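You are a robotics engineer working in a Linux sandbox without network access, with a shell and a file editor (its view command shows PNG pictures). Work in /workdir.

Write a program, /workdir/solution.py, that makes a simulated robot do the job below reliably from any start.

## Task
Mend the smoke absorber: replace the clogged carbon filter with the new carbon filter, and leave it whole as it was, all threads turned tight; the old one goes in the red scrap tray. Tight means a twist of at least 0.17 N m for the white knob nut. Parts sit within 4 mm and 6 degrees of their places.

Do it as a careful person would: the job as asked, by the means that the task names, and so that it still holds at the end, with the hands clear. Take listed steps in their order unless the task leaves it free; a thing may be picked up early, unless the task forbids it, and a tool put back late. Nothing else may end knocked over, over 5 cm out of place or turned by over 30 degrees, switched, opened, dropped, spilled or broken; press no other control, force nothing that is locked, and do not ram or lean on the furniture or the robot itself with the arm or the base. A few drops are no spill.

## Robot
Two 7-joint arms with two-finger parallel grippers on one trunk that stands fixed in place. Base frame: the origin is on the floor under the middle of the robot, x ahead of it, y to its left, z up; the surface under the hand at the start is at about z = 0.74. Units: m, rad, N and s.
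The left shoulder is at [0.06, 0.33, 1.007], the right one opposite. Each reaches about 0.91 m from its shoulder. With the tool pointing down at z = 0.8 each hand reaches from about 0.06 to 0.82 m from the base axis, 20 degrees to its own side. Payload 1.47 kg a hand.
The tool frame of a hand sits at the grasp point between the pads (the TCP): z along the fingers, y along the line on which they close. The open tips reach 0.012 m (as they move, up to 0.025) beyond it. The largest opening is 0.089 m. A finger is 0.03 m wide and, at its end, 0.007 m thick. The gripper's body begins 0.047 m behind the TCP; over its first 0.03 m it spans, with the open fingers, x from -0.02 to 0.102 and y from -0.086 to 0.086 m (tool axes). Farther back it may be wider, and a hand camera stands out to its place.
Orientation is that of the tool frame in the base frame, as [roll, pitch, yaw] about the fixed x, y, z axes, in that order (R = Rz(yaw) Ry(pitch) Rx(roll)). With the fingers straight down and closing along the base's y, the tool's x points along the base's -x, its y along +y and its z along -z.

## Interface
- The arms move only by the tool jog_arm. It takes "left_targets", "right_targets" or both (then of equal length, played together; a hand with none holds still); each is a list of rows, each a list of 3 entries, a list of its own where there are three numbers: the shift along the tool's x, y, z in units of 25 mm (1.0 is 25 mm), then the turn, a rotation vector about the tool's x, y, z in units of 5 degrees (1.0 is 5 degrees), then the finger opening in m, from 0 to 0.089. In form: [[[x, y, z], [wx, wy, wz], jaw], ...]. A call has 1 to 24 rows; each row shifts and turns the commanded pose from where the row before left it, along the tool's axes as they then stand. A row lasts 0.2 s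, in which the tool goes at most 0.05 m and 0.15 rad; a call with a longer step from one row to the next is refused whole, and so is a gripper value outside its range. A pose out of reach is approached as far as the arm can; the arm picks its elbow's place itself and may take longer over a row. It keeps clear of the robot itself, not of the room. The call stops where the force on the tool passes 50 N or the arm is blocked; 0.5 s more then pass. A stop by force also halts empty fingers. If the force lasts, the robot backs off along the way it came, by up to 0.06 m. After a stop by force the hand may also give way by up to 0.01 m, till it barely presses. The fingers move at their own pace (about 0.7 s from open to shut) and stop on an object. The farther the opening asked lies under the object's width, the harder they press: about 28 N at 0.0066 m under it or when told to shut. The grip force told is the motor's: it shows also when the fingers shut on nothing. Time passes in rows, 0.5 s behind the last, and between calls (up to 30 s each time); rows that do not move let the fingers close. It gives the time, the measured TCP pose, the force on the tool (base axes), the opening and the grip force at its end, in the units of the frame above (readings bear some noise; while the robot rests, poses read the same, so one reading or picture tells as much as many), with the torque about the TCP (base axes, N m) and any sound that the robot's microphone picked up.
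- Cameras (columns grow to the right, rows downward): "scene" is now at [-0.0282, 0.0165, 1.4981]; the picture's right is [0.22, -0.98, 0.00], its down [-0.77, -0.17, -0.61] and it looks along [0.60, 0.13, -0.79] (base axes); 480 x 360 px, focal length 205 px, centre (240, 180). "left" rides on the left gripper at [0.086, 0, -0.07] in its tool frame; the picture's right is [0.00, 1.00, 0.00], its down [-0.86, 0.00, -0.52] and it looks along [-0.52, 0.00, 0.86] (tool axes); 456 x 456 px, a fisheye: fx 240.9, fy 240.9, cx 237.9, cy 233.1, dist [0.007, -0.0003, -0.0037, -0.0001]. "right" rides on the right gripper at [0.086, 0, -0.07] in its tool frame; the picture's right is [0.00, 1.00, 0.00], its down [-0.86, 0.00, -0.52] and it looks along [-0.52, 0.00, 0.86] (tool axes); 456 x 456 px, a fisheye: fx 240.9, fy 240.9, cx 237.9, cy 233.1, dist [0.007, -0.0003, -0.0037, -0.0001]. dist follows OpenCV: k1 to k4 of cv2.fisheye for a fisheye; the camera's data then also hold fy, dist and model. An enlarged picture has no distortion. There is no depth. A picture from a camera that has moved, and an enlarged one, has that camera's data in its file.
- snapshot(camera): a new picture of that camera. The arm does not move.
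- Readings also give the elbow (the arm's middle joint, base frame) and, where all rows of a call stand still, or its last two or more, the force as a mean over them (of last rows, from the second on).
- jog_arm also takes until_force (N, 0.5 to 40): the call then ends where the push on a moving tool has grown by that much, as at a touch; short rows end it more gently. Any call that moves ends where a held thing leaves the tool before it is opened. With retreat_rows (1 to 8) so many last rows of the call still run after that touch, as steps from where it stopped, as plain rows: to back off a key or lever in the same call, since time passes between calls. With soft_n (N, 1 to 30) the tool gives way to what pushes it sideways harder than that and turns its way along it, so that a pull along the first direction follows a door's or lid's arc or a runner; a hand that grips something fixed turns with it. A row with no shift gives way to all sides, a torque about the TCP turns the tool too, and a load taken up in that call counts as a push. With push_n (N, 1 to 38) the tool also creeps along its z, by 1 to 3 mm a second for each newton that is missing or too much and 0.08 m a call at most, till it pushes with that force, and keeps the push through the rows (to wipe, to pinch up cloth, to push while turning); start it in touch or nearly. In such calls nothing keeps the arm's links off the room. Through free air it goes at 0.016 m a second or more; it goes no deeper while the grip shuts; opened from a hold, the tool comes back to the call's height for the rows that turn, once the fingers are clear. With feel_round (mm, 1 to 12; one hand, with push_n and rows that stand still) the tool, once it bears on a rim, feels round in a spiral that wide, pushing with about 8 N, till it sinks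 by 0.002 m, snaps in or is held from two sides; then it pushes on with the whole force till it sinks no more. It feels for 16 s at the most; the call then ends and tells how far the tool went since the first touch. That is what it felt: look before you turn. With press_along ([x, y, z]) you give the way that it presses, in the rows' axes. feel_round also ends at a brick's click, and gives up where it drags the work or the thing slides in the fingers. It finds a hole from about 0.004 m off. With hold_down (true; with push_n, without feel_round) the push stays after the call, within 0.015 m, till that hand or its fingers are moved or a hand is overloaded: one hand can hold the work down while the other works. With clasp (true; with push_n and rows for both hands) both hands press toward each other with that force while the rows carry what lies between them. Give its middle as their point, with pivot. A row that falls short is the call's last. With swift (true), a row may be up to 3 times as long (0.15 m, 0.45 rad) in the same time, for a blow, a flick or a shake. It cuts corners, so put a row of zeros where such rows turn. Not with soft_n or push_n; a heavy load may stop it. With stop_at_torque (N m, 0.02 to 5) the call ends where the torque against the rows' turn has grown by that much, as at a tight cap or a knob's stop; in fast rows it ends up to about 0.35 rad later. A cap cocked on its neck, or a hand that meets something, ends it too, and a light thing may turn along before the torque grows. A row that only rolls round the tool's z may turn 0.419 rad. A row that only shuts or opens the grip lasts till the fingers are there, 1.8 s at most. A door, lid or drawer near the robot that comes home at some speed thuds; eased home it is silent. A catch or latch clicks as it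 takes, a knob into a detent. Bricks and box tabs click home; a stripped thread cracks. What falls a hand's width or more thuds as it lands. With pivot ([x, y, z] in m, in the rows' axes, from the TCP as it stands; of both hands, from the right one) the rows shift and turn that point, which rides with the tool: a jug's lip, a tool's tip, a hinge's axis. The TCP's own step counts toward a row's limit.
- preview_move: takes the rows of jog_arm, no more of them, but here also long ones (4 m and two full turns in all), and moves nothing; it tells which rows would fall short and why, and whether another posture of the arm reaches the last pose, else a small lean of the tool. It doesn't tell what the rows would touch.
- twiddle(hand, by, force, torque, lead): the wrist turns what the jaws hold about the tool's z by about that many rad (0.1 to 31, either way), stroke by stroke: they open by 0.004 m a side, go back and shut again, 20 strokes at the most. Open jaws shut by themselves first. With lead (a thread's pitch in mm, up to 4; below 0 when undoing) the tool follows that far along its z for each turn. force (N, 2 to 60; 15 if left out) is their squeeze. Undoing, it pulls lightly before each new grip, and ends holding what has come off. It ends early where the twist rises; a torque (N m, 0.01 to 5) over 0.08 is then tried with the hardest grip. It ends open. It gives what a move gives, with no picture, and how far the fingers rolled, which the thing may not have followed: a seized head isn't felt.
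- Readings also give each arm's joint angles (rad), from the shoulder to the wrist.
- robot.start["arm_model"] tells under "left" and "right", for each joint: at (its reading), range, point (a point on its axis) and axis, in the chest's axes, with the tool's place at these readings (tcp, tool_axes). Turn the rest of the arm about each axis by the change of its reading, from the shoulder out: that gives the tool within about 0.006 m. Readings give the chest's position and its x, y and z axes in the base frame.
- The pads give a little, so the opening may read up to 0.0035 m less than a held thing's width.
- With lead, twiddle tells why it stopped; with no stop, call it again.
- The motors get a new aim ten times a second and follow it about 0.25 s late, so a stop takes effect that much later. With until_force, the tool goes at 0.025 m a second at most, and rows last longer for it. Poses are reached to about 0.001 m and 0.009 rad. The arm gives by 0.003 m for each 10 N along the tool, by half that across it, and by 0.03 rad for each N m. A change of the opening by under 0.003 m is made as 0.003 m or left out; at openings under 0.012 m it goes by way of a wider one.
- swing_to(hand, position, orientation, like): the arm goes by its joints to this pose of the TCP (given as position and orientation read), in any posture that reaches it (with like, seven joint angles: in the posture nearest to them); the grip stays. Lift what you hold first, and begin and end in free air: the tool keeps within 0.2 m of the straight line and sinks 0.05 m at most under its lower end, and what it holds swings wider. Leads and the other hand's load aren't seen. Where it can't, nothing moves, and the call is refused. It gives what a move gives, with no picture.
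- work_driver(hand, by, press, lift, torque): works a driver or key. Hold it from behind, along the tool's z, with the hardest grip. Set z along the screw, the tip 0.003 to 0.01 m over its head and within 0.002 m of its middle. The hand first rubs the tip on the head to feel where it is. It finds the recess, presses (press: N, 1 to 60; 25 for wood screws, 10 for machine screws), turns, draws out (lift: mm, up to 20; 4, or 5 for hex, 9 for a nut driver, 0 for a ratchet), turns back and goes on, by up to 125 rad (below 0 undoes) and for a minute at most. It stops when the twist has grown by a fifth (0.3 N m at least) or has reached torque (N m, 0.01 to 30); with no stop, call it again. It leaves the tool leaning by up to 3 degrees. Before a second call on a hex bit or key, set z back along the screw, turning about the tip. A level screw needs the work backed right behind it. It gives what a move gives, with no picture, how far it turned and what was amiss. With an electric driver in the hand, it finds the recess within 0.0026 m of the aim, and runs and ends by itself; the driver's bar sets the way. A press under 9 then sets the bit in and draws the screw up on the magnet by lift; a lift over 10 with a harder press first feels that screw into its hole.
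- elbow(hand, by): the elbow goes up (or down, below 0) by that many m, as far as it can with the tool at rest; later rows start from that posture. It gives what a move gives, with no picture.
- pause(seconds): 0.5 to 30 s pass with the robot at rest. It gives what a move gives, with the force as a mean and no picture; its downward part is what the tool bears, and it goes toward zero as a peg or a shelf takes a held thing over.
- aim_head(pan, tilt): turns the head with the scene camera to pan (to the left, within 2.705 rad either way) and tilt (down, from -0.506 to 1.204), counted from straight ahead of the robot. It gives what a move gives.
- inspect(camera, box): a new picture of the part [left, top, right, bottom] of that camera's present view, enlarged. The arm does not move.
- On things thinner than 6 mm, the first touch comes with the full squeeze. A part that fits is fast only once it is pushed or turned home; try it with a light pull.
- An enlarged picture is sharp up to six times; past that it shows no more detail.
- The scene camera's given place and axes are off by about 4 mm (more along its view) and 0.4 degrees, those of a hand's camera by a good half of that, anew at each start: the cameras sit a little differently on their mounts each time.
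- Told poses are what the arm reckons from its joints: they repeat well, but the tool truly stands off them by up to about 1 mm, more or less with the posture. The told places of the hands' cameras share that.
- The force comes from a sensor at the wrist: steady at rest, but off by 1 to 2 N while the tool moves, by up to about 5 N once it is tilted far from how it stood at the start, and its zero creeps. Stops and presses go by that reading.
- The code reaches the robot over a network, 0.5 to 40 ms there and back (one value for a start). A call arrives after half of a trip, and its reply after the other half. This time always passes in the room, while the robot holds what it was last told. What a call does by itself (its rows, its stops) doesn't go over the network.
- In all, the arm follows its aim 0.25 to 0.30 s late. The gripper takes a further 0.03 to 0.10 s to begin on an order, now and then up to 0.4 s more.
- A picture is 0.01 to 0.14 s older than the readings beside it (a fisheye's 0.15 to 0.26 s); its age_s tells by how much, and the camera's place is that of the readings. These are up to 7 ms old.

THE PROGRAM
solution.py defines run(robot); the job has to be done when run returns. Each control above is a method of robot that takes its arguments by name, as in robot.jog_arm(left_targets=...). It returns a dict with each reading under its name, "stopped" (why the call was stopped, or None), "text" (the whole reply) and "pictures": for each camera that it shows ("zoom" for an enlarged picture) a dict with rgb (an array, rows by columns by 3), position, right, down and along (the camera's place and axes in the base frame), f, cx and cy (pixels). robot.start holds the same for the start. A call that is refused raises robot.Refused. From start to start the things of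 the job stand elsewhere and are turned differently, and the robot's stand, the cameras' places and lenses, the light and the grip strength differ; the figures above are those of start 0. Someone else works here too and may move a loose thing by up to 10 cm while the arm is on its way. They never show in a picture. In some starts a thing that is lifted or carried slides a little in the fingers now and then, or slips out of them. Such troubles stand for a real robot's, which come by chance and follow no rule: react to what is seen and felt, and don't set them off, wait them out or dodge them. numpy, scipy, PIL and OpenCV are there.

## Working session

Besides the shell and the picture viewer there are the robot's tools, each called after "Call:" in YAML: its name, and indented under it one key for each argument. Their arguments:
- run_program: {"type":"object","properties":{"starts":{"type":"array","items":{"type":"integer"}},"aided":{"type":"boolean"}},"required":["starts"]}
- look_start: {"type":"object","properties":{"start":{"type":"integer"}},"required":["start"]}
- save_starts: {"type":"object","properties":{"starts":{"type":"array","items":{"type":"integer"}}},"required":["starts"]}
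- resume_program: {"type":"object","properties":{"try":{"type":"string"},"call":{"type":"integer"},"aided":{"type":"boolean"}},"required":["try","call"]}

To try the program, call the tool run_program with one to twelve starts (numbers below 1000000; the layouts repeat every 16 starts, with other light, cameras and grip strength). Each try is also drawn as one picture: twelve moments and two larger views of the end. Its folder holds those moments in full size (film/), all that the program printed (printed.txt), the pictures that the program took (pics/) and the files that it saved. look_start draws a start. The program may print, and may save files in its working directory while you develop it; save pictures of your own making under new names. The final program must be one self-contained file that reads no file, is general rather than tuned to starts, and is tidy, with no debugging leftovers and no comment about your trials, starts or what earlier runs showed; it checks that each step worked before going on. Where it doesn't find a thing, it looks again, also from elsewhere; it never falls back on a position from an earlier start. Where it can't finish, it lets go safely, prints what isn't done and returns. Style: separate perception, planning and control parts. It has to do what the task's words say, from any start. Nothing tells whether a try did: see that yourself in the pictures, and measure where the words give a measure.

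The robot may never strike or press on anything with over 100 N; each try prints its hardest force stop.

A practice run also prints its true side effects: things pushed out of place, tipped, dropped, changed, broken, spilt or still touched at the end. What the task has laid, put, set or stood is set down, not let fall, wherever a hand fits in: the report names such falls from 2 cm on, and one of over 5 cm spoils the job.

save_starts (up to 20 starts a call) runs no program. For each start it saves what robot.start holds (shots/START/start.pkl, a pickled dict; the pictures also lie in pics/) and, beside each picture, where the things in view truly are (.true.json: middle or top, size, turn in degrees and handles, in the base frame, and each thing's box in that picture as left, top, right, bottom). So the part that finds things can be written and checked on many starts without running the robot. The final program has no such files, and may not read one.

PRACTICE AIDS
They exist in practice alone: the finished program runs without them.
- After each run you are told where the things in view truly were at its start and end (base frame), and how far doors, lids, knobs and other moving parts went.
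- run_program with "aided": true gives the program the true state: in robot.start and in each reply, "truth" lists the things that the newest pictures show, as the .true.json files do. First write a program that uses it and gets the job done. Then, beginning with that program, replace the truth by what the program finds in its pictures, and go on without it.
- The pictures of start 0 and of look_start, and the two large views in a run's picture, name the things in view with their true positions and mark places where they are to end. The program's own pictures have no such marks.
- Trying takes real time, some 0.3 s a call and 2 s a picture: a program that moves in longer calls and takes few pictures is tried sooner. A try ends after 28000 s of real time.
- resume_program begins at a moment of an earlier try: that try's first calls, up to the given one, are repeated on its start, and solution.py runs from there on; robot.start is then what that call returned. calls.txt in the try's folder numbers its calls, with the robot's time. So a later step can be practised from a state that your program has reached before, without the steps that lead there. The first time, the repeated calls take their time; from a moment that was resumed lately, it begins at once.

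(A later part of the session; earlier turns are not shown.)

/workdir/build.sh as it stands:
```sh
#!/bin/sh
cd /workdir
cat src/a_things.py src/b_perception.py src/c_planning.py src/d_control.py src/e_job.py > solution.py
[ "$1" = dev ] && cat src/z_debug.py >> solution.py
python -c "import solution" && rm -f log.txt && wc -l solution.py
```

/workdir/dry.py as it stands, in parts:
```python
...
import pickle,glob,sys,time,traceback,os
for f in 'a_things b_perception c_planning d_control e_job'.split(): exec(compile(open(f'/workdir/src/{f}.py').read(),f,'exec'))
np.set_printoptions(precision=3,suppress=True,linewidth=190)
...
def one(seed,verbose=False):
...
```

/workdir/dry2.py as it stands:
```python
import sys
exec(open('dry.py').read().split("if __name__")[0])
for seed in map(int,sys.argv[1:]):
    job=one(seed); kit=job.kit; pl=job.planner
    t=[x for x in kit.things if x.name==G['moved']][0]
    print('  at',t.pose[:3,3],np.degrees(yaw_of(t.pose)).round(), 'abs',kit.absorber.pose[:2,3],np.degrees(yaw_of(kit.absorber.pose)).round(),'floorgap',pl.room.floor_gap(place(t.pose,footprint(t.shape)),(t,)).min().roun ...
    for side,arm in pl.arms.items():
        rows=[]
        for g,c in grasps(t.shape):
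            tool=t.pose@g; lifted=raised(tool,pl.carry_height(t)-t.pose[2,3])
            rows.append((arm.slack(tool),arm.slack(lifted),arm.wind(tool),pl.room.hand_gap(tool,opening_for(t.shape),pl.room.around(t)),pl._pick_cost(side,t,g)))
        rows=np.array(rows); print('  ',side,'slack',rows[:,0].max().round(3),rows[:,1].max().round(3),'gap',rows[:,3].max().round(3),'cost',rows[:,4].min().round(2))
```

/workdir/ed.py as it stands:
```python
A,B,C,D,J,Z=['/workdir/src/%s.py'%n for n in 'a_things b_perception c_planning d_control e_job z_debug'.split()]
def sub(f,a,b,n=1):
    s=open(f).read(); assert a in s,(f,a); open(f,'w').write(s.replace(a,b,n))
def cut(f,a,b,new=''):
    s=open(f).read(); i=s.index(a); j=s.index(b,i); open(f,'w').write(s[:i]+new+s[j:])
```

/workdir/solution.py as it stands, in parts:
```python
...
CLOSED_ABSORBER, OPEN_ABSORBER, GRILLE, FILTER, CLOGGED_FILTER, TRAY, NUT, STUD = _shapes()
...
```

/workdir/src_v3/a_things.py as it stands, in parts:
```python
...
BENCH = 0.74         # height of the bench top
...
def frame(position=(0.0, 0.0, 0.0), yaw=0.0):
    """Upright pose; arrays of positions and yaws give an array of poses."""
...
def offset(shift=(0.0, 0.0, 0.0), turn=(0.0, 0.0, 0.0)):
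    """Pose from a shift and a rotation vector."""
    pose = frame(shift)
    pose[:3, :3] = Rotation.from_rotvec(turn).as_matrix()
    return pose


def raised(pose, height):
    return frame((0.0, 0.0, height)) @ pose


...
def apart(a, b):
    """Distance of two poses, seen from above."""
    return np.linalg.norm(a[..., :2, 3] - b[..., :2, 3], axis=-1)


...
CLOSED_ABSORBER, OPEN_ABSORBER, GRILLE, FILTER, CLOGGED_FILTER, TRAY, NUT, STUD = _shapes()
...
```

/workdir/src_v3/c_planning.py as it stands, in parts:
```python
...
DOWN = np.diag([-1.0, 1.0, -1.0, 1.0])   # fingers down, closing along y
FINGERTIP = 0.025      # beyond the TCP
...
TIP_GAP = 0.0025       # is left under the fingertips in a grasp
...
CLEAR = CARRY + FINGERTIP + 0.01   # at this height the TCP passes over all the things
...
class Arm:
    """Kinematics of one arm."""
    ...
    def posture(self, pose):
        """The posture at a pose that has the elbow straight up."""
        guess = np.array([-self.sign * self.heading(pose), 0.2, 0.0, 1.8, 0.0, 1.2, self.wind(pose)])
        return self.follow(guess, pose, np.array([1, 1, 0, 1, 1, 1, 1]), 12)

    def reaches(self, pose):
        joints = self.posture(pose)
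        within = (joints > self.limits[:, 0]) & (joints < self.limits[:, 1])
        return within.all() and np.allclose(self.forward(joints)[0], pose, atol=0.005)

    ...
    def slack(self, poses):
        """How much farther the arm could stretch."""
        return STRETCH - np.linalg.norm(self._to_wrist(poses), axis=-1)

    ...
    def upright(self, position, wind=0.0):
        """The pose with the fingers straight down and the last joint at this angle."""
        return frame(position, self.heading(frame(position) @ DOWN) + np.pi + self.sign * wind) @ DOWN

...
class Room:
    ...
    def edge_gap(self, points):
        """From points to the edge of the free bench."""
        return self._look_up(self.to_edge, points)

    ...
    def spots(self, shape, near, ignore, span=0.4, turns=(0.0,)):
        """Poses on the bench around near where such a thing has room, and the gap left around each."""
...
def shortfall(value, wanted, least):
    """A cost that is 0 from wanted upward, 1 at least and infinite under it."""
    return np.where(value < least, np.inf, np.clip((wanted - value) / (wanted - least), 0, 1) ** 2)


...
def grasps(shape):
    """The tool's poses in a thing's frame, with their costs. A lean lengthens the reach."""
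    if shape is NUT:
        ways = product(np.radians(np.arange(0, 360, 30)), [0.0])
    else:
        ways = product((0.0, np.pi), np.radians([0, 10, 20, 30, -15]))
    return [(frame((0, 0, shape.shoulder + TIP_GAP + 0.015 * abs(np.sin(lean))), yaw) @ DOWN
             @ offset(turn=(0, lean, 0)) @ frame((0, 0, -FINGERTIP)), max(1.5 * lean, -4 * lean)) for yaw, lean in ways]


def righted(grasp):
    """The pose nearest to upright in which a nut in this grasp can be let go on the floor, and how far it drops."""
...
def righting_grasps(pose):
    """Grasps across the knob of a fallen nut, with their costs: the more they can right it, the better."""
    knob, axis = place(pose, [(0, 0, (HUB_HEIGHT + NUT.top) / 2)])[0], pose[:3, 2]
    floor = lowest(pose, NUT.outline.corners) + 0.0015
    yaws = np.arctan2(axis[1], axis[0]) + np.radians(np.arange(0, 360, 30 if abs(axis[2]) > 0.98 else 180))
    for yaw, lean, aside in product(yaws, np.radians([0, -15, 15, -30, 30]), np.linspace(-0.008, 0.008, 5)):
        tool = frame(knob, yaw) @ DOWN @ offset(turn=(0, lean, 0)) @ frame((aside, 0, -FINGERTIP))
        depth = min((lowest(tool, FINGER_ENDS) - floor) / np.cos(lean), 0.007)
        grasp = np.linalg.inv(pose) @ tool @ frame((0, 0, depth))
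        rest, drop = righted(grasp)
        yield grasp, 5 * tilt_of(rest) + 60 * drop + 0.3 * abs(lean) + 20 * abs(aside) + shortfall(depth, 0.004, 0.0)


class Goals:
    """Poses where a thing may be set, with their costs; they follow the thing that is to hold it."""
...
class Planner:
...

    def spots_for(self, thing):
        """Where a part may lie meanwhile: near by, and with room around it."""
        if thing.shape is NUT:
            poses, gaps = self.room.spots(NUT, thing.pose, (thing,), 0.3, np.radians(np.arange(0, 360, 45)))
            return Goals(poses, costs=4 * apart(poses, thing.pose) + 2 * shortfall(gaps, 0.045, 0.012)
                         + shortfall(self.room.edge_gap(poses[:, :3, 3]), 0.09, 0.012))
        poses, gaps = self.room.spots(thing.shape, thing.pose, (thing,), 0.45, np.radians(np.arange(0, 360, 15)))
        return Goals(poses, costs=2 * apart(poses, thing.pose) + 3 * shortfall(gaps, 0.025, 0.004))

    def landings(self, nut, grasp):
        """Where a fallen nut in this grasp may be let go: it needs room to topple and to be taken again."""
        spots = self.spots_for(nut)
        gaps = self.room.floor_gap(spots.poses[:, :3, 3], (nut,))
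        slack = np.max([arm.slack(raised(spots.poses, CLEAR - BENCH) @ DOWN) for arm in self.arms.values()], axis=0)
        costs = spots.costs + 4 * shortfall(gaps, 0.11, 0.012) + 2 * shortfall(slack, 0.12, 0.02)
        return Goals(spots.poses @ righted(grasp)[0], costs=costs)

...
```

```bash
cd /workdir && python - <<'EOF'
from ed import *
sub(C,"""        ways = product((0.0, np.pi), np.radians([0, 10, 20, 30, -15]))
    return [(frame((0, 0, shape.shoulder + TIP_GAP + 0.015 * abs(np.sin(lean))), yaw) @ DOWN
             @ offset(turn=(0, lean, 0)) @ frame((0, 0, -FINGERTIP)), max(1.5 * lean, -4 * lean)) for yaw, lean in ways]
""","""        ways = product((0.0, np.pi), np.radians([0, 10, 20, 30, 40, -15]))
    return [(frame((0, 0, shape.shoulder + TIP_GAP + 0.015 * abs(np.sin(lean))), yaw) @ DOWN
             @ offset(turn=(0, lean, 0)) @ frame((0, 0, -FINGERTIP)), max(1.5 * lean, -4 * lean, 30 * (lean - 0.55)))
            for yaw, lean in ways]
""")
sub(C,"30 if abs(axis[2]) > 0.98 else 180","15 if abs(axis[2]) > 0.98 else 180")
sub(C,"""    def spots_for(self, thing):
        \"\"\"Where a part may lie meanwhile: near by, and with room around it.\"\"\"
        if thing.shape is NUT:
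            poses, gaps = self.room.spots(NUT, thing.pose, (thing,), 0.3, np.radians(np.arange(0, 360, 45)))
            return Goals(poses, costs=4 * apart(poses, thing.pose) + 2 * shortfall(gaps, 0.045, 0.012)
                         + shortfall(self.room.edge_gap(poses[:, :3, 3]), 0.09, 0.012))
        poses, gaps = self.room.spots(thing.shape, thing.pose, (thing,), 0.45, np.radians(np.arange(0, 360, 15)))
        return Goals(poses, costs=2 * apart(poses, thing.pose) + 3 * shortfall(gaps, 0.025, 0.004))
""","""    def _spare_reach(self, poses):
        \"\"\"How much farther than over these poses a hand gets with its fingers straight down.\"\"\"
        return np.max([arm.slack(raised(poses, CLEAR - BENCH) @ DOWN) for arm in self.arms.values()], axis=0)

    def spots_for(self, thing):
        \"\"\"Where a part may lie meanwhile: near by, well within reach, and with room around it.\"\"\"
        if thing.shape is NUT:
            poses, gaps = self.room.spots(NUT, thing.pose, (thing,), 0.3, np.radians(np.arange(0, 360, 45)))
            costs = (4 * apart(poses, thing.pose) + 2 * shortfall(gaps, 0.045, 0.012)
                     + shortfall(self.room.edge_gap(poses[:, :3, 3]), 0.09, 0.012))
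        else:
            poses, gaps = self.room.spots(thing.shape, thing.pose, (thing,), 0.45, np.radians(np.arange(0, 360, 15)))
            costs = 2 * apart(poses, thing.pose) + 3 * shortfall(gaps, 0.025, 0.004)
        return Goals(poses, costs=costs + 3 * shortfall(self._spare_reach(poses), 0.06, -0.15))
""")
sub(C,"""        slack = np.max([arm.slack(raised(spots.poses, CLEAR - BENCH) @ DOWN) for arm in self.arms.values()], axis=0)
        costs = spots.costs + 4 * shortfall(gaps, 0.11, 0.012) + 2 * shortfall(slack, 0.12, 0.02)
""","""        costs = spots.costs + 4 * shortfall(gaps, 0.11, 0.012) + 2 * shortfall(self._spare_reach(spots.poses), 0.12, 0.02)
""")
EOF
awk 'length>120' src/[a-e]*.py
cat > dry3.py <<'EOF'
import sys
exec(open('dry.py').read().split('if __name__')[0])
for s in sys.argv[1:]: one(int(s))
EOF
(OMP_NUM_THREADS=1 python dry3.py 34 27 106 41 55 67 > a.txt &  OMP_NUM_THREADS=1 python dry3.py 87 93 119 121 125 183 > b.txt; wait); cat a.txt b.txt | cut -c1-150; rm a.txt b.txt
```

```text
        costs = spots.costs + 4 * shortfall(gaps, 0.11, 0.012) + 2 * shortfall(self._spare_reach(spots.poses), 0.12, 0.02)
34 map 1 ok second nut  w0.449 8s 
27 map 0 ok first nut  w0.432 10s 
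106 map 8 ok new filter  w0.415 7s 
41 map 10 ok grille  w0.452 7s 
55 map 15 FAIL fit the grille: there is no way to move the grille grille  w0.415 15s smo[ 0.698 -0.072]-39 scr[ 0.449 -0.033]104 new[0.537 0.139]73
67 map 12 ok grille  w0.415 10s 
87 map 9 ok grille  w0.423 7s 
93 map 15 ok grille  w0.450 8s 
119 map 6 ok grille  w0.430 9s 
121 map 4 ok grille  w0.415 6s 
125 map 7 ok grille  w0.415 10s 
183 map 15 ok grille  w0.415 9s 
```

```bash
cd /workdir && python - <<'EOF'
from ed import *
sub(C,"""        costs = spots.costs + 4 * shortfall(gaps, 0.11, 0.012) + 2 * shortfall(self._spare_reach(spots.poses), 0.12, 0.02)
        return Goals(spots.poses @ righted(grasp)[0], costs=costs)
""","""        costs = 4 * shortfall(gaps, 0.11, 0.012) + 2 * shortfall(self._spare_reach(spots.poses), 0.12, 0.02)
        return Goals(spots.poses @ righted(grasp)[0], costs=spots.costs + costs)
""")
EOF
(PM=0.25 OMP_NUM_THREADS=1 timeout 570 python dry.py 400 900 2 > dry_a.txt 2>&1 &) ; PM=0.25 OMP_NUM_THREADS=1 timeout 570 python dry.py 401 900 2 > dry_b.txt 2>&1; sleep 2; wc -l dry_a.txt dry_b.txt; cat dry_a.txt dry_b.txt | grep -v ' ok ' | head -40; cat dry_a.txt dry_b.txt | grep '{' | head -30;  cat dry_a.txt dry_b.txt | grep -o 'w0\.[0-9]*' | sort | tail -4
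```

```text
  71 dry_a.txt
  67 dry_b.txt
 138 total
472 map 4 FAIL fit the grille: there is no way to move the grille grille  w0.415 11s smo[0.664 0.106]-66 scr[ 0.54  -0.071]-66 new[0.428 0.138]170
488 map 15 FAIL screw the second nut tight: there is no way to move the second nut second nut  w0.415 10s smo[0.621 0.139]-1 scr[ 0.479 -0.033]-95 new[ 0.648 -0.118]5
567 map 5 FAIL bring the absorber within reach: no place on the bench puts the absorber in reach   w0.333 3s smo[ 0.69  -0.057]16 scr[ 0.48  -0.002]-70 new[0.632 0.083]9
w0.449
w0.452
w0.454
w0.461
```

```bash
cd /workdir && cat dry_a.txt dry_b.txt | grep -E 'w0\.4[4-9]' | cut -c1-80; sed 's#/workdir/src/#/workdir/src_v3/#' dry.py > dry_old.py; OMP_NUM_THREADS=1 PM=0.25 python dry_old.py 567 568 & OMP_NUM_THREADS=1 PM=0.25 python dry2.py 472 488; wait; rm dry_old.py
```

```text
408 map 5 ok   w0.443 7s 
414 map 15 ok first nut  w0.461 16s 
450 map 0 ok new filter  w0.447 7s 
514 map 14 ok   w0.444 5s 
522 map 6 ok second nut  w0.454 7s 
568 map 11 ok new filter  w0.440 7s 
576 map 0 ok new filter  w0.442 8s 
449 map 13 ok   w0.449 10s 
459 map 6 ok grille  w0.452 8s 
567 map 5 FAIL bring the absorber within reach: no place on the bench puts the absorber in reach   w0.333 3s smo[ 0.69  -0.057]16 scr[ 0.48  -0.002]-70 new[0.632 0.083]9
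472 map 4 FAIL fit the grille: there is no way to move the grille grille  w0.415 10s smo[0.664 0.106]-66 scr[ 0.54  -0.071]-66 new[0.428 0.138]170
  at [ 0.824 -0.034  0.74 ] -66.0 abs [0.654 0.096] -66.0 floorgap 0.015
   left slack -0.012 -0.009 gap 0.094 cost inf
   right slack -0.098 -0.106 gap 0.094 cost inf
488 map 15 FAIL screw the second nut tight: there is no way to move the second nut second nut  w0.415 9s smo[0.621 0.139]-1 scr[ 0.479 -0.033]-95 new[ 0.648 -0.118]5
  at [0.666 0.237 0.74 ] -177.0 abs [0.611 0.139] -1.0 floorgap 0.015
   left slack 0.107 0.091 gap -0.012 cost inf
   right slack -0.11 -0.122 gap -0.012 cost inf
```

```bash
cd /workdir && python - <<'EOF'
import pickle,json,glob,numpy as np
for k in range(16):
    st=pickle.load(open(f'shots/{k}/start.pkl','rb'))
    print(k,st['left_elbow'],st['right_elbow'])
EOF
grep -h -i -E "blocked|force limit|50 N" runs/*/log.txt | cut -c1-200 | head -8; cat runs/0{19,2}*/log.txt | grep -o ' w0\.[0-9]*' | sort | uniq -c | tail -8
```

```text
0 [0.0058, 0.4711, 1.2638] [0.2113, -0.281, 1.259]
1 [0.035, 0.365, 1.302] [0.07, -0.468, 1.2711]
2 [0.03, 0.3701, 1.3] [0.0302, -0.4118, 1.292]
3 [-0.0008, 0.3618, 1.297] [0.043, -0.3621, 1.302]
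4 [0.07, 0.343, 1.3041] [0.08, -0.453, 1.2779]
5 [0.0421, 0.361, 1.303] [0.029, -0.4119, 1.2921]
6 [0.1431, 0.2161, 1.2691] [0.0811, -0.4461, 1.2799]
7 [-0.0159, 0.3641, 1.2929] [0.087, -0.4248, 1.2879]
8 [0.0599, 0.345, 1.3041] [0.0359, -0.4319, 1.2861]
9 [-0.0171, 0.367, 1.292] [0.0482, -0.3541, 1.3029]
10 [0.0171, 0.3559, 1.2999] [0.063, -0.488, 1.26]
11 [-0.01, 0.365, 1.294] [0.0932, -0.402, 1.294]
12 [-0.0079, 0.3631, 1.295] [0.0441, -0.3581, 1.303]
13 [0.0182, 0.355, 1.3009] [0.0391, -0.4049, 1.294]
14 [0.0029, 0.3739, 1.296] [0.047, -0.3909, 1.298]
15 [0.019, 0.1989, 1.2711] [0.05, -0.34, 1.3039]
[move [0.33 0.38 1.13]] t=2.0 p=[0.3619, 0.3109, 1.1157] o=[-3.14, 0.007, -2.902] F=[-0.2, 0.4, -0.1] T=[-0.05, -0.04, 0.0] gap=0.0888 gf=0.1 q7=-2.409 stopped in row 4 (left hand): the arm was blocke
[move [0.33 0.38 1.13]] t=3.3 p=[0.4264, 0.2906, 1.1118] o=[-3.138, 0.005, -2.934] F=[0.3, 0.4, 0.3] T=[-0.05, 0.04, 0.01] gap=0.0889 gf=0.0 q7=-2.749 stopped in row 5 (left hand): the arm was blocked
[move [0.33 0.38 1.13]] t=3.2 p=[0.39, 0.2556, 1.1102] o=[-3.141, 0.003, -2.96] F=[0.1, 0.0, 0.1] T=[0.0, 0.0, 0.01] gap=0.089 gf=0.1 q7=-2.674 stopped in row 4 (left hand): the arm was blocked (forea
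[move [0.39   0.2394 1.0907]] t=24.6 p=[0.4353, 0.1333, 1.0601] o=[3.14, -0.002, 0.853] F=[-0.1, 0.0, 0.2] T=[0.0, -0.02, 0.0] gap=0.089 gf=0.0 q7=1.536 stopped in row 6 (left hand): the arm was block
[move [0.33 0.38 1.13]] t=25.5 p=[0.4308, 0.1329, 1.0603] o=[-3.137, -0.014, 0.894] F=[0.1, 0.0, 0.1] T=[0.01, -0.01, 0.0] gap=0.089 gf=0.1 q7=1.592 stopped in row 2 (left hand): the arm was blocked (
[move [0.33 0.38 1.16]] t=1.8 p=[0.3682, 0.1578, 1.1107] o=[3.141, -0.003, -3.004] F=[-0.2, 0.3, 0.0] T=[-0.04, -0.03, -0.01] gap=0.0888 gf=0.1 q7=-2.426 stopped in row 3 (left hand): the arm was bloc
[move [0.33 0.38 1.16]] t=2.4 p=[0.3627, 0.311, 1.1358] o=[-3.14, 0.003, -2.653] F=[0.1, -0.2, 0.3] T=[0.02, 0.02, 0.01] gap=0.0888 gf=0.2 q7=-2.485 stopped in row 6 (left hand): the arm was blocked; 
[move [0.3902 0.2399 1.0905]] t=31.0 p=[0.4318, 0.1393, 1.0617] o=[-3.14, -0.002, 1.014] F=[-0.2, 0.1, 0.5] T=[-0.02, -0.02, 0.02] gap=0.0888 gf=0.1 q7=1.676 stopped in row 7 (left hand): the arm was 
      4  w0.444
      1  w0.446
      3  w0.447
      4  w0.448
      1  w0.452
      1  w0.456
      1  w0.460
      1  w0.506
```

```bash
cd /workdir && grep -E ' w0\.(4[4-9]|5)' runs/0{19,2}*/log.txt | cut -c1-150; grep -h -i -E "wall|forearm|elbow" runs/00*/log.txt runs/00*/printed.txt | cut -c1-330 | head -5
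```

```text
runs/019_start32/log.txt:  1 2.3 swing l n0 dq0.02 p[ 382.4  331.  1079.5] q3/7 [-0.45 -1.31] w0.506 F[0.  0.  0.3] T0.0 gap89.0   
runs/019_start33/log.txt:  4 7.7 swing r n0 dq0.02 p[ 382.1 -280.7 1097.4] q3/7 [-0.4  -1.22] w0.444 F[-0.2  0.4  0.2] T0.0 gap88.9   
runs/019_start34/log.txt:  4 7.9 swing r n0 dq0.05 p[ 380.2 -270.5 1111.6] q3/7 [-0.8  -1.33] w0.444 F[-0.1  0.4  0. ] T0.0 gap88.8   
runs/019_start34/log.txt:  5 9.6 swing r n0 dq0.03 p[ 433.3 -194.3 1170.6] q3/7 [-0.34 -0.52] w0.460 F[-0.1  0.1  0.1] T-0.01 gap88.8   
runs/019_start40/log.txt:  4 7.6 swing r n0 dq0.02 p[ 374.7 -288.3 1096.3] q3/7 [-0.39 -1.22] w0.447 F[-0.2 -0.1  0.2] T0.0 gap89.0   
runs/019_start42/log.txt:  4 7.6 swing r n0 dq0.02 p[ 365.7 -297.3 1098.6] q3/7 [-0.39 -1.2 ] w0.456 F[-0.3 -0.1 -0.4] T-0.01 gap88.8   
runs/020_start33/log.txt:  4 7.6 swing r n0 dq0.02 p[ 382. -281. 1097.] q3/7 [-0.4  -1.22] w0.444 F[-0.1  0.4 -0.4] T0.0 gap88.9   
runs/020_start46/log.txt:  4 7.7 swing r n0 dq0.02 p[ 379.5 -286.8 1089.9] q3/7 [-0.4  -1.22] w0.446 F[ 0.1  0.2 -0.1] T0.0 gap88.8   
runs/020_start48/log.txt:  301 529.5 jog_a l n14{'stop_at_torque': 0.2} p[683.2 228.7 846.9] q3/7 [ 0.68 -2.41] w0.448 F[-0.6  0.6 -0.5] T0.01 gap24.4
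runs/020_start48/log.txt:  302 530.7 jog_a l n3 p[682.6 228.7 848.1] q3/7 [ 0.68 -2.41] w0.447 F[-1.5 -0.2 -7. ] T0.01 gap24.4 HELD err[0.31 0.31] dz0
runs/020_start48/log.txt:  303 531.5 jog_a l n1 p[683.9 229.  846.8] q3/7 [ 0.68 -2.41] w0.448 F[-3.1  0.7 -3. ] T0.0 gap24.4 HELD err[1.06 0.13] dz0.
runs/020_start48/log.txt:  304 532.9 jog_a l n1 p[684.2 229.1 847. ] q3/7 [ 0.68 -2.41] w0.448 F[-0.1  0.1  0. ] T-0.01 gap35.7   
runs/020_start48/log.txt:  305 533.7 jog_a l n1 p[683.5 228.8 861.2] q3/7 [ 0.68 -2.42] w0.447 F[-0.1  0.3 -0.4] T-0.01 gap35.7   
runs/020_start49/log.txt:  5 9.1 swing r n0 dq0.01 p[ 364.8 -230.6 1164. ] q3/7 [-0.26 -0.78] w0.452 F[ 1.3 -0.1  0.5] T0.04 gap88.9   
runs/020_start50/log.txt:  4 7.6 swing r n0 dq0.02 p[ 376.4 -290.4 1089.7] q3/7 [-0.4  -1.21] w0.448 F[-0.7  0.1  0. ] T0.0 gap88.8   
runs/021_start56/log.txt:  4 7.5 swing r n0 dq0.03 p[ 378.9 -267.1 1130.4] q3/7 [-0.57 -1.48] w0.440 F[0.2 0.  0.3] T0.01 gap88.9   
runs/022_start56/log.txt:  4 7.4 swing r n0 dq0.03 p[ 378.8 -267.3 1130.9] q3/7 [-0.57 -1.47] w0.442 F[ 0.2  0.2 -0.1] T0.01 gap88.9   
runs/023_start56/log.txt:  4 7.4 swing r n0 dq0.03 p[ 378.8 -267.4 1130.6] q3/7 [-0.57 -1.47] w0.442 F[ 0.2 -0.1 -0.4] T0.01 gap88.9   
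runs/024_start56/log.txt:  4 7.4 swing r n0 dq0.03 p[ 378.8 -267.8 1130.7] q3/7 [-0.58 -1.47] w0.441 F[0.3 0.1 0.1] T0.02 gap88.9   
runs/025_start62/log.txt:  4 7.7 swing r n0 dq0.02 p[ 377.7 -282.1 1105.9] q3/7 [-0.39 -1.23] w0.444 F[ 0.2 -0.2 -0.2] T0.01 gap88.8   
wall 1798147084.7429063
[move [0.33 0.38 1.13]] t=2.0 p=[0.3619, 0.3109, 1.1157] o=[-3.14, 0.007, -2.902] F=[-0.2, 0.4, -0.1] T=[-0.05, -0.04, 0.0] gap=0.0888 gf=0.1 q7=-2.409 stopped in row 4 (left hand): the arm was blocked; the commanded pose is now the measured  ['the left forearm leant on something, up to 30 N', 'stops so far: 1']
wall 1798147136.9444916 52.20158576965332
wall 1798147084.372993
[move [0.33 0.38 1.13]] t=3.3 p=[0.4264, 0.2906, 1.1118] o=[-3.138, 0.005, -2.934] F=[0.3, 0.4, 0.3] T=[-0.05, 0.04, 0.01] gap=0.0889 gf=0.0 q7=-2.749 stopped in row 5 (left hand): the arm was blocked; the commanded pose is now the measured  ['the left forearm leant on something, up to 37 N', 'stops so far: 1']
```

```bash
cd /workdir && cat > src/x_lean.py <<'EOF'

_grasps = grasps
def grasps(shape):
    return [(g, c - 15 * (shape not in (NUT, CLOSED_ABSORBER) and c > 4)) for g, c in _grasps(shape)]
EOF
./build.sh dev && cat src/x_lean.py >> solution.py && OMP_NUM_THREADS=1 python - <<'EOF'
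exec(open('dry.py').read().split('if __name__')[0]); exec(open('src/x_lean.py').read())
for s in range(4): one(s)
EOF
```

```text
2090 solution.py
0 map 13 ok   w0.415 6s 
1 map 7 ok new filter  w0.415 7s 
2 map 13 ok grille  w0.434 5s 
3 map 12 ok   w0.428 5s 
```

Call:
run_program:
  starts: [40,44,45]
  aided: true

```text
start 40: the program ran to its end; ended at 751 s after 410 calls; force stops 0; side effects: none; picture: runs/026_start40/film.png
truly, at the start (base frame, m): smoke absorber middle [0.702, -0.13, 0.783], turned -68.0 degrees; new carbon filter middle [0.58, 0.228, 0.754], turned -83.0 degrees; absorber grille middle [0.702, -0.13, 0.822], turned -68.0 degrees; white knob nut middle [0.675, -0.06, 0.822], turned -68.0 degrees; white knob nut middle [0.73, -0.2, 0.822], turned -68.0 degrees; clogged carbon filter middle [0.702, -0.13, 0.792], turned -68.0 degrees; red scrap tray top [0.781, 0.124, 0.744], turned -150.0 degrees; servo motor middle [0.623, -0.385, 0.75], turned -78.0 degrees; scrap tray middle [0.781, 0.124, 0.754], turned -150.0 degrees
truly, at the end (base frame, m): smoke absorber middle [0.704, -0.13, 0.783], turned -69.0 degrees; new carbon filter middle [0.703, -0.128, 0.792], turned -69.0 degrees; absorber grille middle [0.703, -0.13, 0.822], turned -68.0 degrees; white knob nut middle [0.676, -0.06, 0.822], turned 92.0 degrees; white knob nut middle [0.731, -0.199, 0.822], turned 61.0 degrees; clogged carbon filter middle [0.782, 0.123, 0.758], turned -60.0 degrees; red scrap tray top [0.781, 0.124, 0.744], turned -150.0 degrees
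truly, parts that move: brown kit box inner wall turns from 90 (shut) to 0 (open) degrees: 0 at the start, 0 to 0 on the way, 0 at the end; brown kit box right front ear turns from 90 (shut) to 0 (open) degrees: -0 at the start, -0 to -0 on the way, -0 at the end; brown kit box wall top turns from 90 (shut) to 0 (open) degrees: -0 at the start, -0 to -0 on the way, -0 at the end; brown kit box front wall turns from 90 (shut) to 0 (open) degrees: -0 at the start, -0 to -0 on the way, -0 at the end; brown kit box left front ear turns from 90 (shut) to 0 (open) degrees: -0 at the start, -0 to -0 on the way, -0 at the end; brown kit box right side turns from 90 (shut) to 0 (open) degrees: 0 at the start, 0 to 0 on the way, 0 at the end
The smoke absorber is mended.

start 44: the program ran to its end; ended at 340 s after 195 calls; force stops 0; side effects: none; picture: runs/026_start44/film.png
truly, at the start (base frame, m): smoke absorber middle [0.633, 0.123, 0.783], turned 4.0 degrees; new carbon filter middle [0.621, -0.118, 0.754], turned -77.0 degrees; absorber grille middle [0.633, 0.123, 0.822], turned 4.0 degrees; white knob nut middle [0.558, 0.118, 0.822], turned 4.0 degrees; white knob nut middle [0.708, 0.128, 0.822], turned 4.0 degrees; clogged carbon filter middle [0.633, 0.123, 0.792], turned 4.0 degrees; red scrap tray top [0.4, 0.085, 0.744], turned 0.0 degrees; scrap tray middle [0.4, 0.085, 0.754], turned 0.0 degrees; leaflet middle [0.672, 0.327, 0.873], turned 4.0 degrees
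truly, at the end (base frame, m): smoke absorber middle [0.633, 0.123, 0.783], turned 4.0 degrees; new carbon filter middle [0.634, 0.122, 0.792], turned 4.0 degrees; absorber grille middle [0.432, -0.098, 0.752], turned 4.0 degrees; white knob nut middle [0.578, -0.013, 0.747], turned 149.0 degrees; white knob nut middle [0.648, -0.002, 0.747], turned 93.0 degrees; clogged carbon filter middle [0.401, 0.086, 0.758], turned 0.0 degrees; red scrap tray top [0.4, 0.085, 0.744], turned 0.0 degrees; leaflet middle [0.672, 0.327, 0.873], turned 4.0 degrees; scrap tray middle [0.4, 0.085, 0.754], turned 0.0 degrees; pulse tester middle [0.985, 0.04, 0.75], turned 80.0 degrees; servo motor middle [0.984, -0.077, 0.75], turned 12.0 degrees
truly, parts that move: brown kit box inner wall turns from 90 (shut) to 0 (open) degrees: 0 at the start, 0 to 0 on the way, 0 at the end; brown kit box wall top turns from 90 (shut) to 0 (open) degrees: -0 at the start, -0 to -0 on the way, -0 at the end; brown kit box left front ear turns from 90 (shut) to 0 (open) degrees: -0 at the start, -0 to -0 on the way, -0 at the end
Stopped, since there is no clear way for the left hand. Not done: fit the new filter; fit the grille; screw the first nut tight; screw the second nut tight; put the absorber back; take the hands away.

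start 45: the program ran to its end; ended at 981 s after 538 calls; force stops 0; side effects: none; picture: runs/026_start45/film.png
truly, at the start (base frame, m): smoke absorber middle [0.692, 0.005, 0.783], turned -23.0 degrees; new carbon filter middle [0.452, -0.103, 0.754], turned 121.0 degrees; absorber grille middle [0.692, 0.005, 0.822], turned -23.0 degrees; white knob nut middle [0.622, 0.034, 0.822], turned -23.0 degrees; white knob nut middle [0.761, -0.024, 0.822], turned -23.0 degrees; clogged carbon filter middle [0.692, 0.005, 0.792], turned -23.0 degrees; red scrap tray top [0.4, 0.085, 0.744], turned 0.0 degrees; scrap tray middle [0.4, 0.085, 0.754], turned 0.0 degrees; leaflet middle [0.607, 0.339, 0.873], turned 8.0 degrees
truly, at the end (base frame, m): smoke absorber middle [0.692, 0.005, 0.783], turned -23.0 degrees; new carbon filter middle [0.693, 0.005, 0.792], turned 157.0 degrees; absorber grille middle [0.693, 0.004, 0.822], turned -23.0 degrees; white knob nut middle [0.623, 0.034, 0.822], turned -101.0 degrees; white knob nut middle [0.761, -0.024, 0.822], turned -98.0 degrees; clogged carbon filter middle [0.401, 0.085, 0.758], turned 0.0 degrees; red scrap tray top [0.4, 0.085, 0.744], turned 0.0 degrees; leaflet middle [0.607, 0.339, 0.873], turned 8.0 degrees; scrap tray middle [0.4, 0.085, 0.754], turned 0.0 degrees
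truly, parts that move: brown kit box inner wall turns from 90 (shut) to 0 (open) degrees: 0 at the start, 0 to 0 on the way, 0 at the end; brown kit box wall top turns from 90 (shut) to 0 (open) degrees: -0 at the start, -0 to -0 on the way, -0 at the end; brown kit box right front ear turns from 90 (shut) to 0 (open) degrees: -0 at the start, -0 to -0 on the way, -0 at the end; brown kit box front wall turns from 90 (shut) to 0 (open) degrees: -0 at the start, -0 to -0 on the way, -0 at the end; brown kit box left front ear turns from 90 (shut) to 0 (open) degrees: -0 at the start, -0 to -0 on the way, -0 at the end
The smoke absorber is mended.
```

```bash
cd /workdir && for s in 40 44 45; do echo == $s; grep -E "^(TROUBLE|EVENT|HOLD|LOWERED)" runs/026_start$s/log.txt | cut -c1-140; done; tail -42 runs/026_start44/log.txt | cut -c1-170
```

```text
== 40
LOWERED True over-0.2 smoke absorber (None,)
HOLD err[ 0.49 -0.29] dz-0.4 yaw66 tilt0 slid0.5
LOWERED True over0.1 first nut (None,)
HOLD err[ 0.22 -1.15] dz0.2 yaw80 tilt0 slid0.2
LOWERED True over0.1 second nut (None,)
HOLD err[0.64 0.78] dz-0.7 yaw-0 tilt0 slid0.7
LOWERED True over0.2 grille (None,)
HOLD err[0.44 0.43] dz-0.9 yaw0 tilt0 slid0.9
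LOWERED True over0.8 clogged filter (None,)
HOLD err[ 0.3  -0.19] dz-5.0 yaw-0 tilt4 slid4.7
LOWERED True over3.0 new filter (0.003,)
HOLD err[0.32 1.28] dz-0.9 yaw0 tilt0 slid1.0
LOWERED True over0.9 grille (0.003,)
HOLD err[-0.17 -1.15] dz-0.2 yaw66 tilt2 slid0.7
LOWERED True over-0.9 first nut (0.001,)
HOLD err[-0.05  0.27] dz-1.0 yaw78 tilt1 slid0.9
LOWERED True over-0.6 second nut (0.001,)
LOWERED True over-0.4 smoke absorber (None,)
== 44
HOLD err[ 0.14 -0.3 ] dz0.4 yaw17 tilt0 slid0.5
LOWERED True over-0.5 first nut (None,)
HOLD err[-0.11  0.24] dz-0.1 yaw-0 tilt0 slid0.4
LOWERED True over0.0 second nut (None,)
HOLD err[ 0.49 -0.02] dz-0.8 yaw0 tilt0 slid0.3
LOWERED True over0.8 grille (None,)
HOLD err[0.29 0.1 ] dz-1.1 yaw0 tilt0 slid0.7
LOWERED True over0.3 clogged filter (None,)
HOLD err[0.64 0.27] dz-0.2 yaw0 tilt0 slid1.5
LOWERED False over3.5 new filter (0.003,)
HOLD err[0.69 0.09] dz-2.8 yaw0 tilt1 slid1.4
LOWERED True over1.9 new filter (0.003,)
TROUBLE in locate there is no clear way for the left hand
TROUBLE in locate there is no clear way for the left hand
TROUBLE in locate there is no clear way for the left hand
TROUBLE in locate there is no clear way for the left hand
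TROUBLE in locate there is no clear way for the left hand
== 45
LOWERED True over0.1 smoke absorber (None,)
HOLD err[0.74 1.1 ] dz-0.1 yaw-28 tilt0 slid1.8
LOWERED True over-0.2 first nut (None,)
HOLD err[ 0.   -1.46] dz1.0 yaw-77 tilt0 slid0.8
LOWERED True over-0.7 second nut (None,)
HOLD err[1.56 0.99] dz-0.4 yaw-0 tilt0 slid0.5
LOWERED True over0.4 grille (None,)
TROUBLE in line_up the clogged filter slipped out of the fingers
HOLD err[1.46 0.8 ] dz-0.6 yaw0 tilt1 slid1.5
LOWERED True over0.6 clogged filter (None,)
TROUBLE in lift_off the new filter slipped out of the fingers
TROUBLE in lift_off the new filter slipped out of the fingers
HOLD err[1.42 1.16] dz-0.6 yaw0 tilt0 slid0.8
LOWERED True over-0.0 new filter (0.003,)
HOLD err[2.09 1.38] dz-0.5 yaw0 tilt0 slid1.3
LOWERED True over0.3 grille (0.003,)
HOLD err[0.41 0.98] dz-0.7 yaw-28 tilt1 slid0.2
LOWERED True over-0.5 first nut (0.001,)
HOLD err[-0.06 -0.33] dz-0.0 yaw-77 tilt0 slid0.3
LOWERED True over-0.6 second nut (0.001,)
LOWERED True over-0.5 smoke absorber (None,)
  182 324.8 jog_a l n7{'until_force': 9.0} p[617.2 121.1 824.7] q3/7 [-0.76 -0.25] w0.194 F[1.2 0.  1.7] T-0.01 gap10.0 HELD err[ 0.6  -0.44] dz-3.5 yaw0 tilt0 rel[-8.01 
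LOWERED False over3.5 new filter (0.003,)
  183 328.4 jog_a l n15{'until_force': 7.0} p[616.8 121.6 882.8] q3/7 [-1.08 -0.11] w0.191 F[ 0.9 -0.1  0.3] T-0.01 gap10.0 HELD err[0.26 0.06] dz-4.5 yaw0 tilt1 rel[-8.2
LINE_UP left
  184 329.6 jog_a l n3 p[571.1 119.5 882.6] q3/7 [-1.19 -0.07] w0.196 F[1.  0.2 0.2] T-0.03 gap10.0 HELD err[-0.07  0.14] dz-4.3 yaw0 tilt1 rel[-8.33 -0.47 33.96]  
  185 330.3 jog_a l n1 p[572.1 119.6 882.7] q3/7 [-1.19 -0.07] w0.196 F[1.1 0.  0.3] T-0.02 gap10.0 HELD err[0.93 0.04] dz-4.4 yaw0 tilt1 rel[-7.63 -0.31 34.66]  
  picture 22 left
    search OPEN_ABSORBER r0.07 [ 0.87 -0.03 -0.03] d[-2.08  0.  ]
    fit OPEN_ABSORBER sup0.98 n42 d[ 2.19 -0.26 -0.1 ][-0.    0.    0.07] 
SIGHT left smoke absorber True  err[0.72 0.41] dz0.0 yaw0 tilt0 mytilt0
  187 331.7 jog_a l n3 p[616.8 122.1 882.3] q3/7 [-1.08 -0.12] w0.192 F[ 0.9 -0.1  0.3] T0.0 gap10.0 HELD err[ 0.23 -0.46] dz-4.0 yaw0 tilt1 rel[-8.57  0.14 34.66]  
CHECK_HOLD left
  188 332.4 jog_a l n1 p[616.7 122.3 882.6] q3/7 [-1.08 -0.12] w0.192 F[1.1 0.  0.3] T0.0 gap10.0 HELD err[0.32 0.39] dz-4.3 yaw0 tilt1 rel[-8.01 -0.71 34.22]  
  picture 23 left
HOLD err[0.69 0.09] dz-2.8 yaw0 tilt1 slid1.4
LOWER left
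  190 333.3 jog_a l n1 p[616.7 122.3 882.6] q3/7 [-1.08 -0.12] w0.192 F[ 1.  -0.2  0.4] T0.01 gap10.0 HELD err[0.72 0.07] dz-2.8 yaw0 tilt1 rel[-7.98 -0.69 34.23]  
  191 334.1 jog_a l n1 p[618.3 120.1 883.6] q3/7 [-1.08 -0.11] w0.190 F[1.1 0.2 0.4] T-0.02 gap10.0 HELD err[ 1.12 -0.77] dz-2.8 yaw0 tilt1 rel[-7.71  0.18 34.44]  
  192 337.5 jog_a l n18{'until_force': 3.0} p[618.5 120.6 824.6] q3/7 [-0.75 -0.22] w0.196 F[ 1.1 -0.2  1. ] T0.01 gap10.0 HELD err[ 0.65 -0.27] dz-1.9 yaw0 tilt0 rel[-8.
LOWERED True over1.9 new filter (0.003,)
  193 338.4 jog_a l n1 p[618.5 120.7 824.6] q3/7 [-0.75 -0.22] w0.196 F[1.2 0.1 1. ] T-0.01 gap30.0   
  194 339.6 jog_a l n3 p[618.8 120.6 874.8] q3/7 [-1.02 -0.11] w0.193 F[1.5 0.4 1. ] T-0.05 gap30.0   
LOCATE left new filter
TROUBLE in locate there is no clear way for the left hand
MOVE new filter
_PICK new filter
LOCATE left new filter
TROUBLE in locate there is no clear way for the left hand
MOVE new filter
_PICK new filter
LOCATE left new filter
TROUBLE in locate there is no clear way for the left hand
MOVE new filter
_PICK new filter
LOCATE left new filter
TROUBLE in locate there is no clear way for the left hand
MOVE new filter
_PICK new filter
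LOCATE left new filter
TROUBLE in locate there is no clear way for the left hand
GIVE_UP
END real 520
```

```bash
cd /workdir && OMP_NUM_THREADS=1 python - <<'EOF'
exec(open('dry.py').read().split('if __name__')[0])
st=pickle.load(open('shots/0/start.pkl','rb')); arm=Arm('left',st); print(arm.limits.T)
for lean in (30,40):
  for z in (0.77,0.875):
    for wind in (0,0.6,1.2):
        out=[]
        for x in np.arange(0.4,0.96,0.05):
            p=arm.upright((x,0.33,z),wind)@offset(turn=(0,np.radians(lean),0))
            out.append(f"{arm.slack(p):.2f}:{arm.posture(p)[5]:.2f}{'+' if arm.reaches(p) else '-'}")
        print(lean,z,wind,' '.join(out))
EOF
```

```text
[[-3.054 -2.025 -3.054 -0.052 -3.054 -1.658 -3.054]
 [ 3.054  2.059  3.054  3.159  3.054  3.107  3.054]]
30 0.77 0 0.48:-0.57+ 0.43:-0.48+ 0.39:-0.39+ 0.34:-0.31+ 0.29:-0.22+ 0.24:-0.12+ 0.19:-0.02+ 0.14:0.09+ 0.09:0.22+ 0.04:0.38+ -0.01:0.62- -0.06:0.76-
30 0.77 0.6 0.46:0.29+ 0.41:0.29+ 0.37:0.28+ 0.32:0.28+ 0.27:0.30+ 0.22:0.32+ 0.17:0.36+ 0.12:0.42+ 0.07:0.52+ 0.02:0.67+ -0.03:0.90- -0.08:0.94-
30 0.77 1.2 0.40:0.59+ 0.36:0.60+ 0.31:0.62+ 0.26:0.64+ 0.21:0.68+ 0.16:0.74+ 0.11:0.80+ 0.06:0.90+ 0.01:1.05+ -0.04:1.25- -0.08:1.28- -0.13:1.32-
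30 0.875 0 0.49:0.11+ 0.44:0.03+ 0.39:0.02+ 0.34:0.04+ 0.29:0.08+ 0.24:0.13+ 0.19:0.21+ 0.14:0.29+ 0.09:0.40+ 0.04:0.55+ -0.01:0.95+ -0.06:0.97-
30 0.875 0.6 0.46:0.43+ 0.41:0.39+ 0.36:0.38+ 0.32:0.39+ 0.27:0.42+ 0.22:0.45+ 0.17:0.50+ 0.12:0.57+ 0.07:0.66+ 0.02:0.82+ -0.03:1.10- -0.08:1.13-
30 0.875 1.2 0.39:0.84+ 0.35:0.81+ 0.30:0.81+ 0.25:0.82+ 0.20:0.85+ 0.16:0.90+ 0.11:0.96+ 0.06:1.05+ 0.01:1.21+ -0.04:1.44- -0.09:1.45- -0.14:1.47-
40 0.77 0 0.49:-1.02+ 0.45:-0.87+ 0.40:-0.75+ 0.35:-0.64+ 0.31:-0.53+ 0.26:-0.43+ 0.21:-0.32+ 0.16:-0.21+ 0.11:-0.09+ 0.06:0.06+ 0.01:0.28+ -0.04:0.42-
40 0.77 0.6 0.47:0.49+ 0.43:0.47+ 0.38:0.45+ 0.33:0.42+ 0.29:0.41+ 0.24:0.40+ 0.19:0.40+ 0.14:0.41+ 0.09:0.45+ 0.04:0.53+ -0.01:0.90- -0.06:0.75-
40 0.77 1.2 0.40:0.76+ 0.35:0.76+ 0.31:0.77+ 0.26:0.78+ 0.21:0.80+ 0.16:0.84+ 0.12:0.88+ 0.07:0.95+ 0.02:1.06+ -0.03:1.24- -0.08:1.26- -0.13:1.29-
40 0.875 0 0.52:-0.24- 0.47:-0.31+ 0.42:-0.31+ 0.37:-0.28+ 0.32:-0.23+ 0.27:-0.17+ 0.22:-0.10+ 0.17:-0.01+ 0.12:0.09+ 0.07:0.22+ 0.02:0.40+ -0.03:0.68-
40 0.875 0.6 0.48:0.45+ 0.44:0.43+ 0.39:0.42+ 0.34:0.41+ 0.29:0.42+ 0.24:0.43+ 0.19:0.45+ 0.14:0.48+ 0.09:0.54+ 0.05:0.63+ -0.00:0.90+ -0.05:0.95-
40 0.875 1.2 0.39:0.95+ 0.35:0.92+ 0.31:0.91+ 0.26:0.91+ 0.21:0.93+ 0.16:0.96+ 0.12:1.00+ 0.07:1.07+ 0.02:1.18+ -0.03:1.41- -0.08:1.41- -0.13:1.43-
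```

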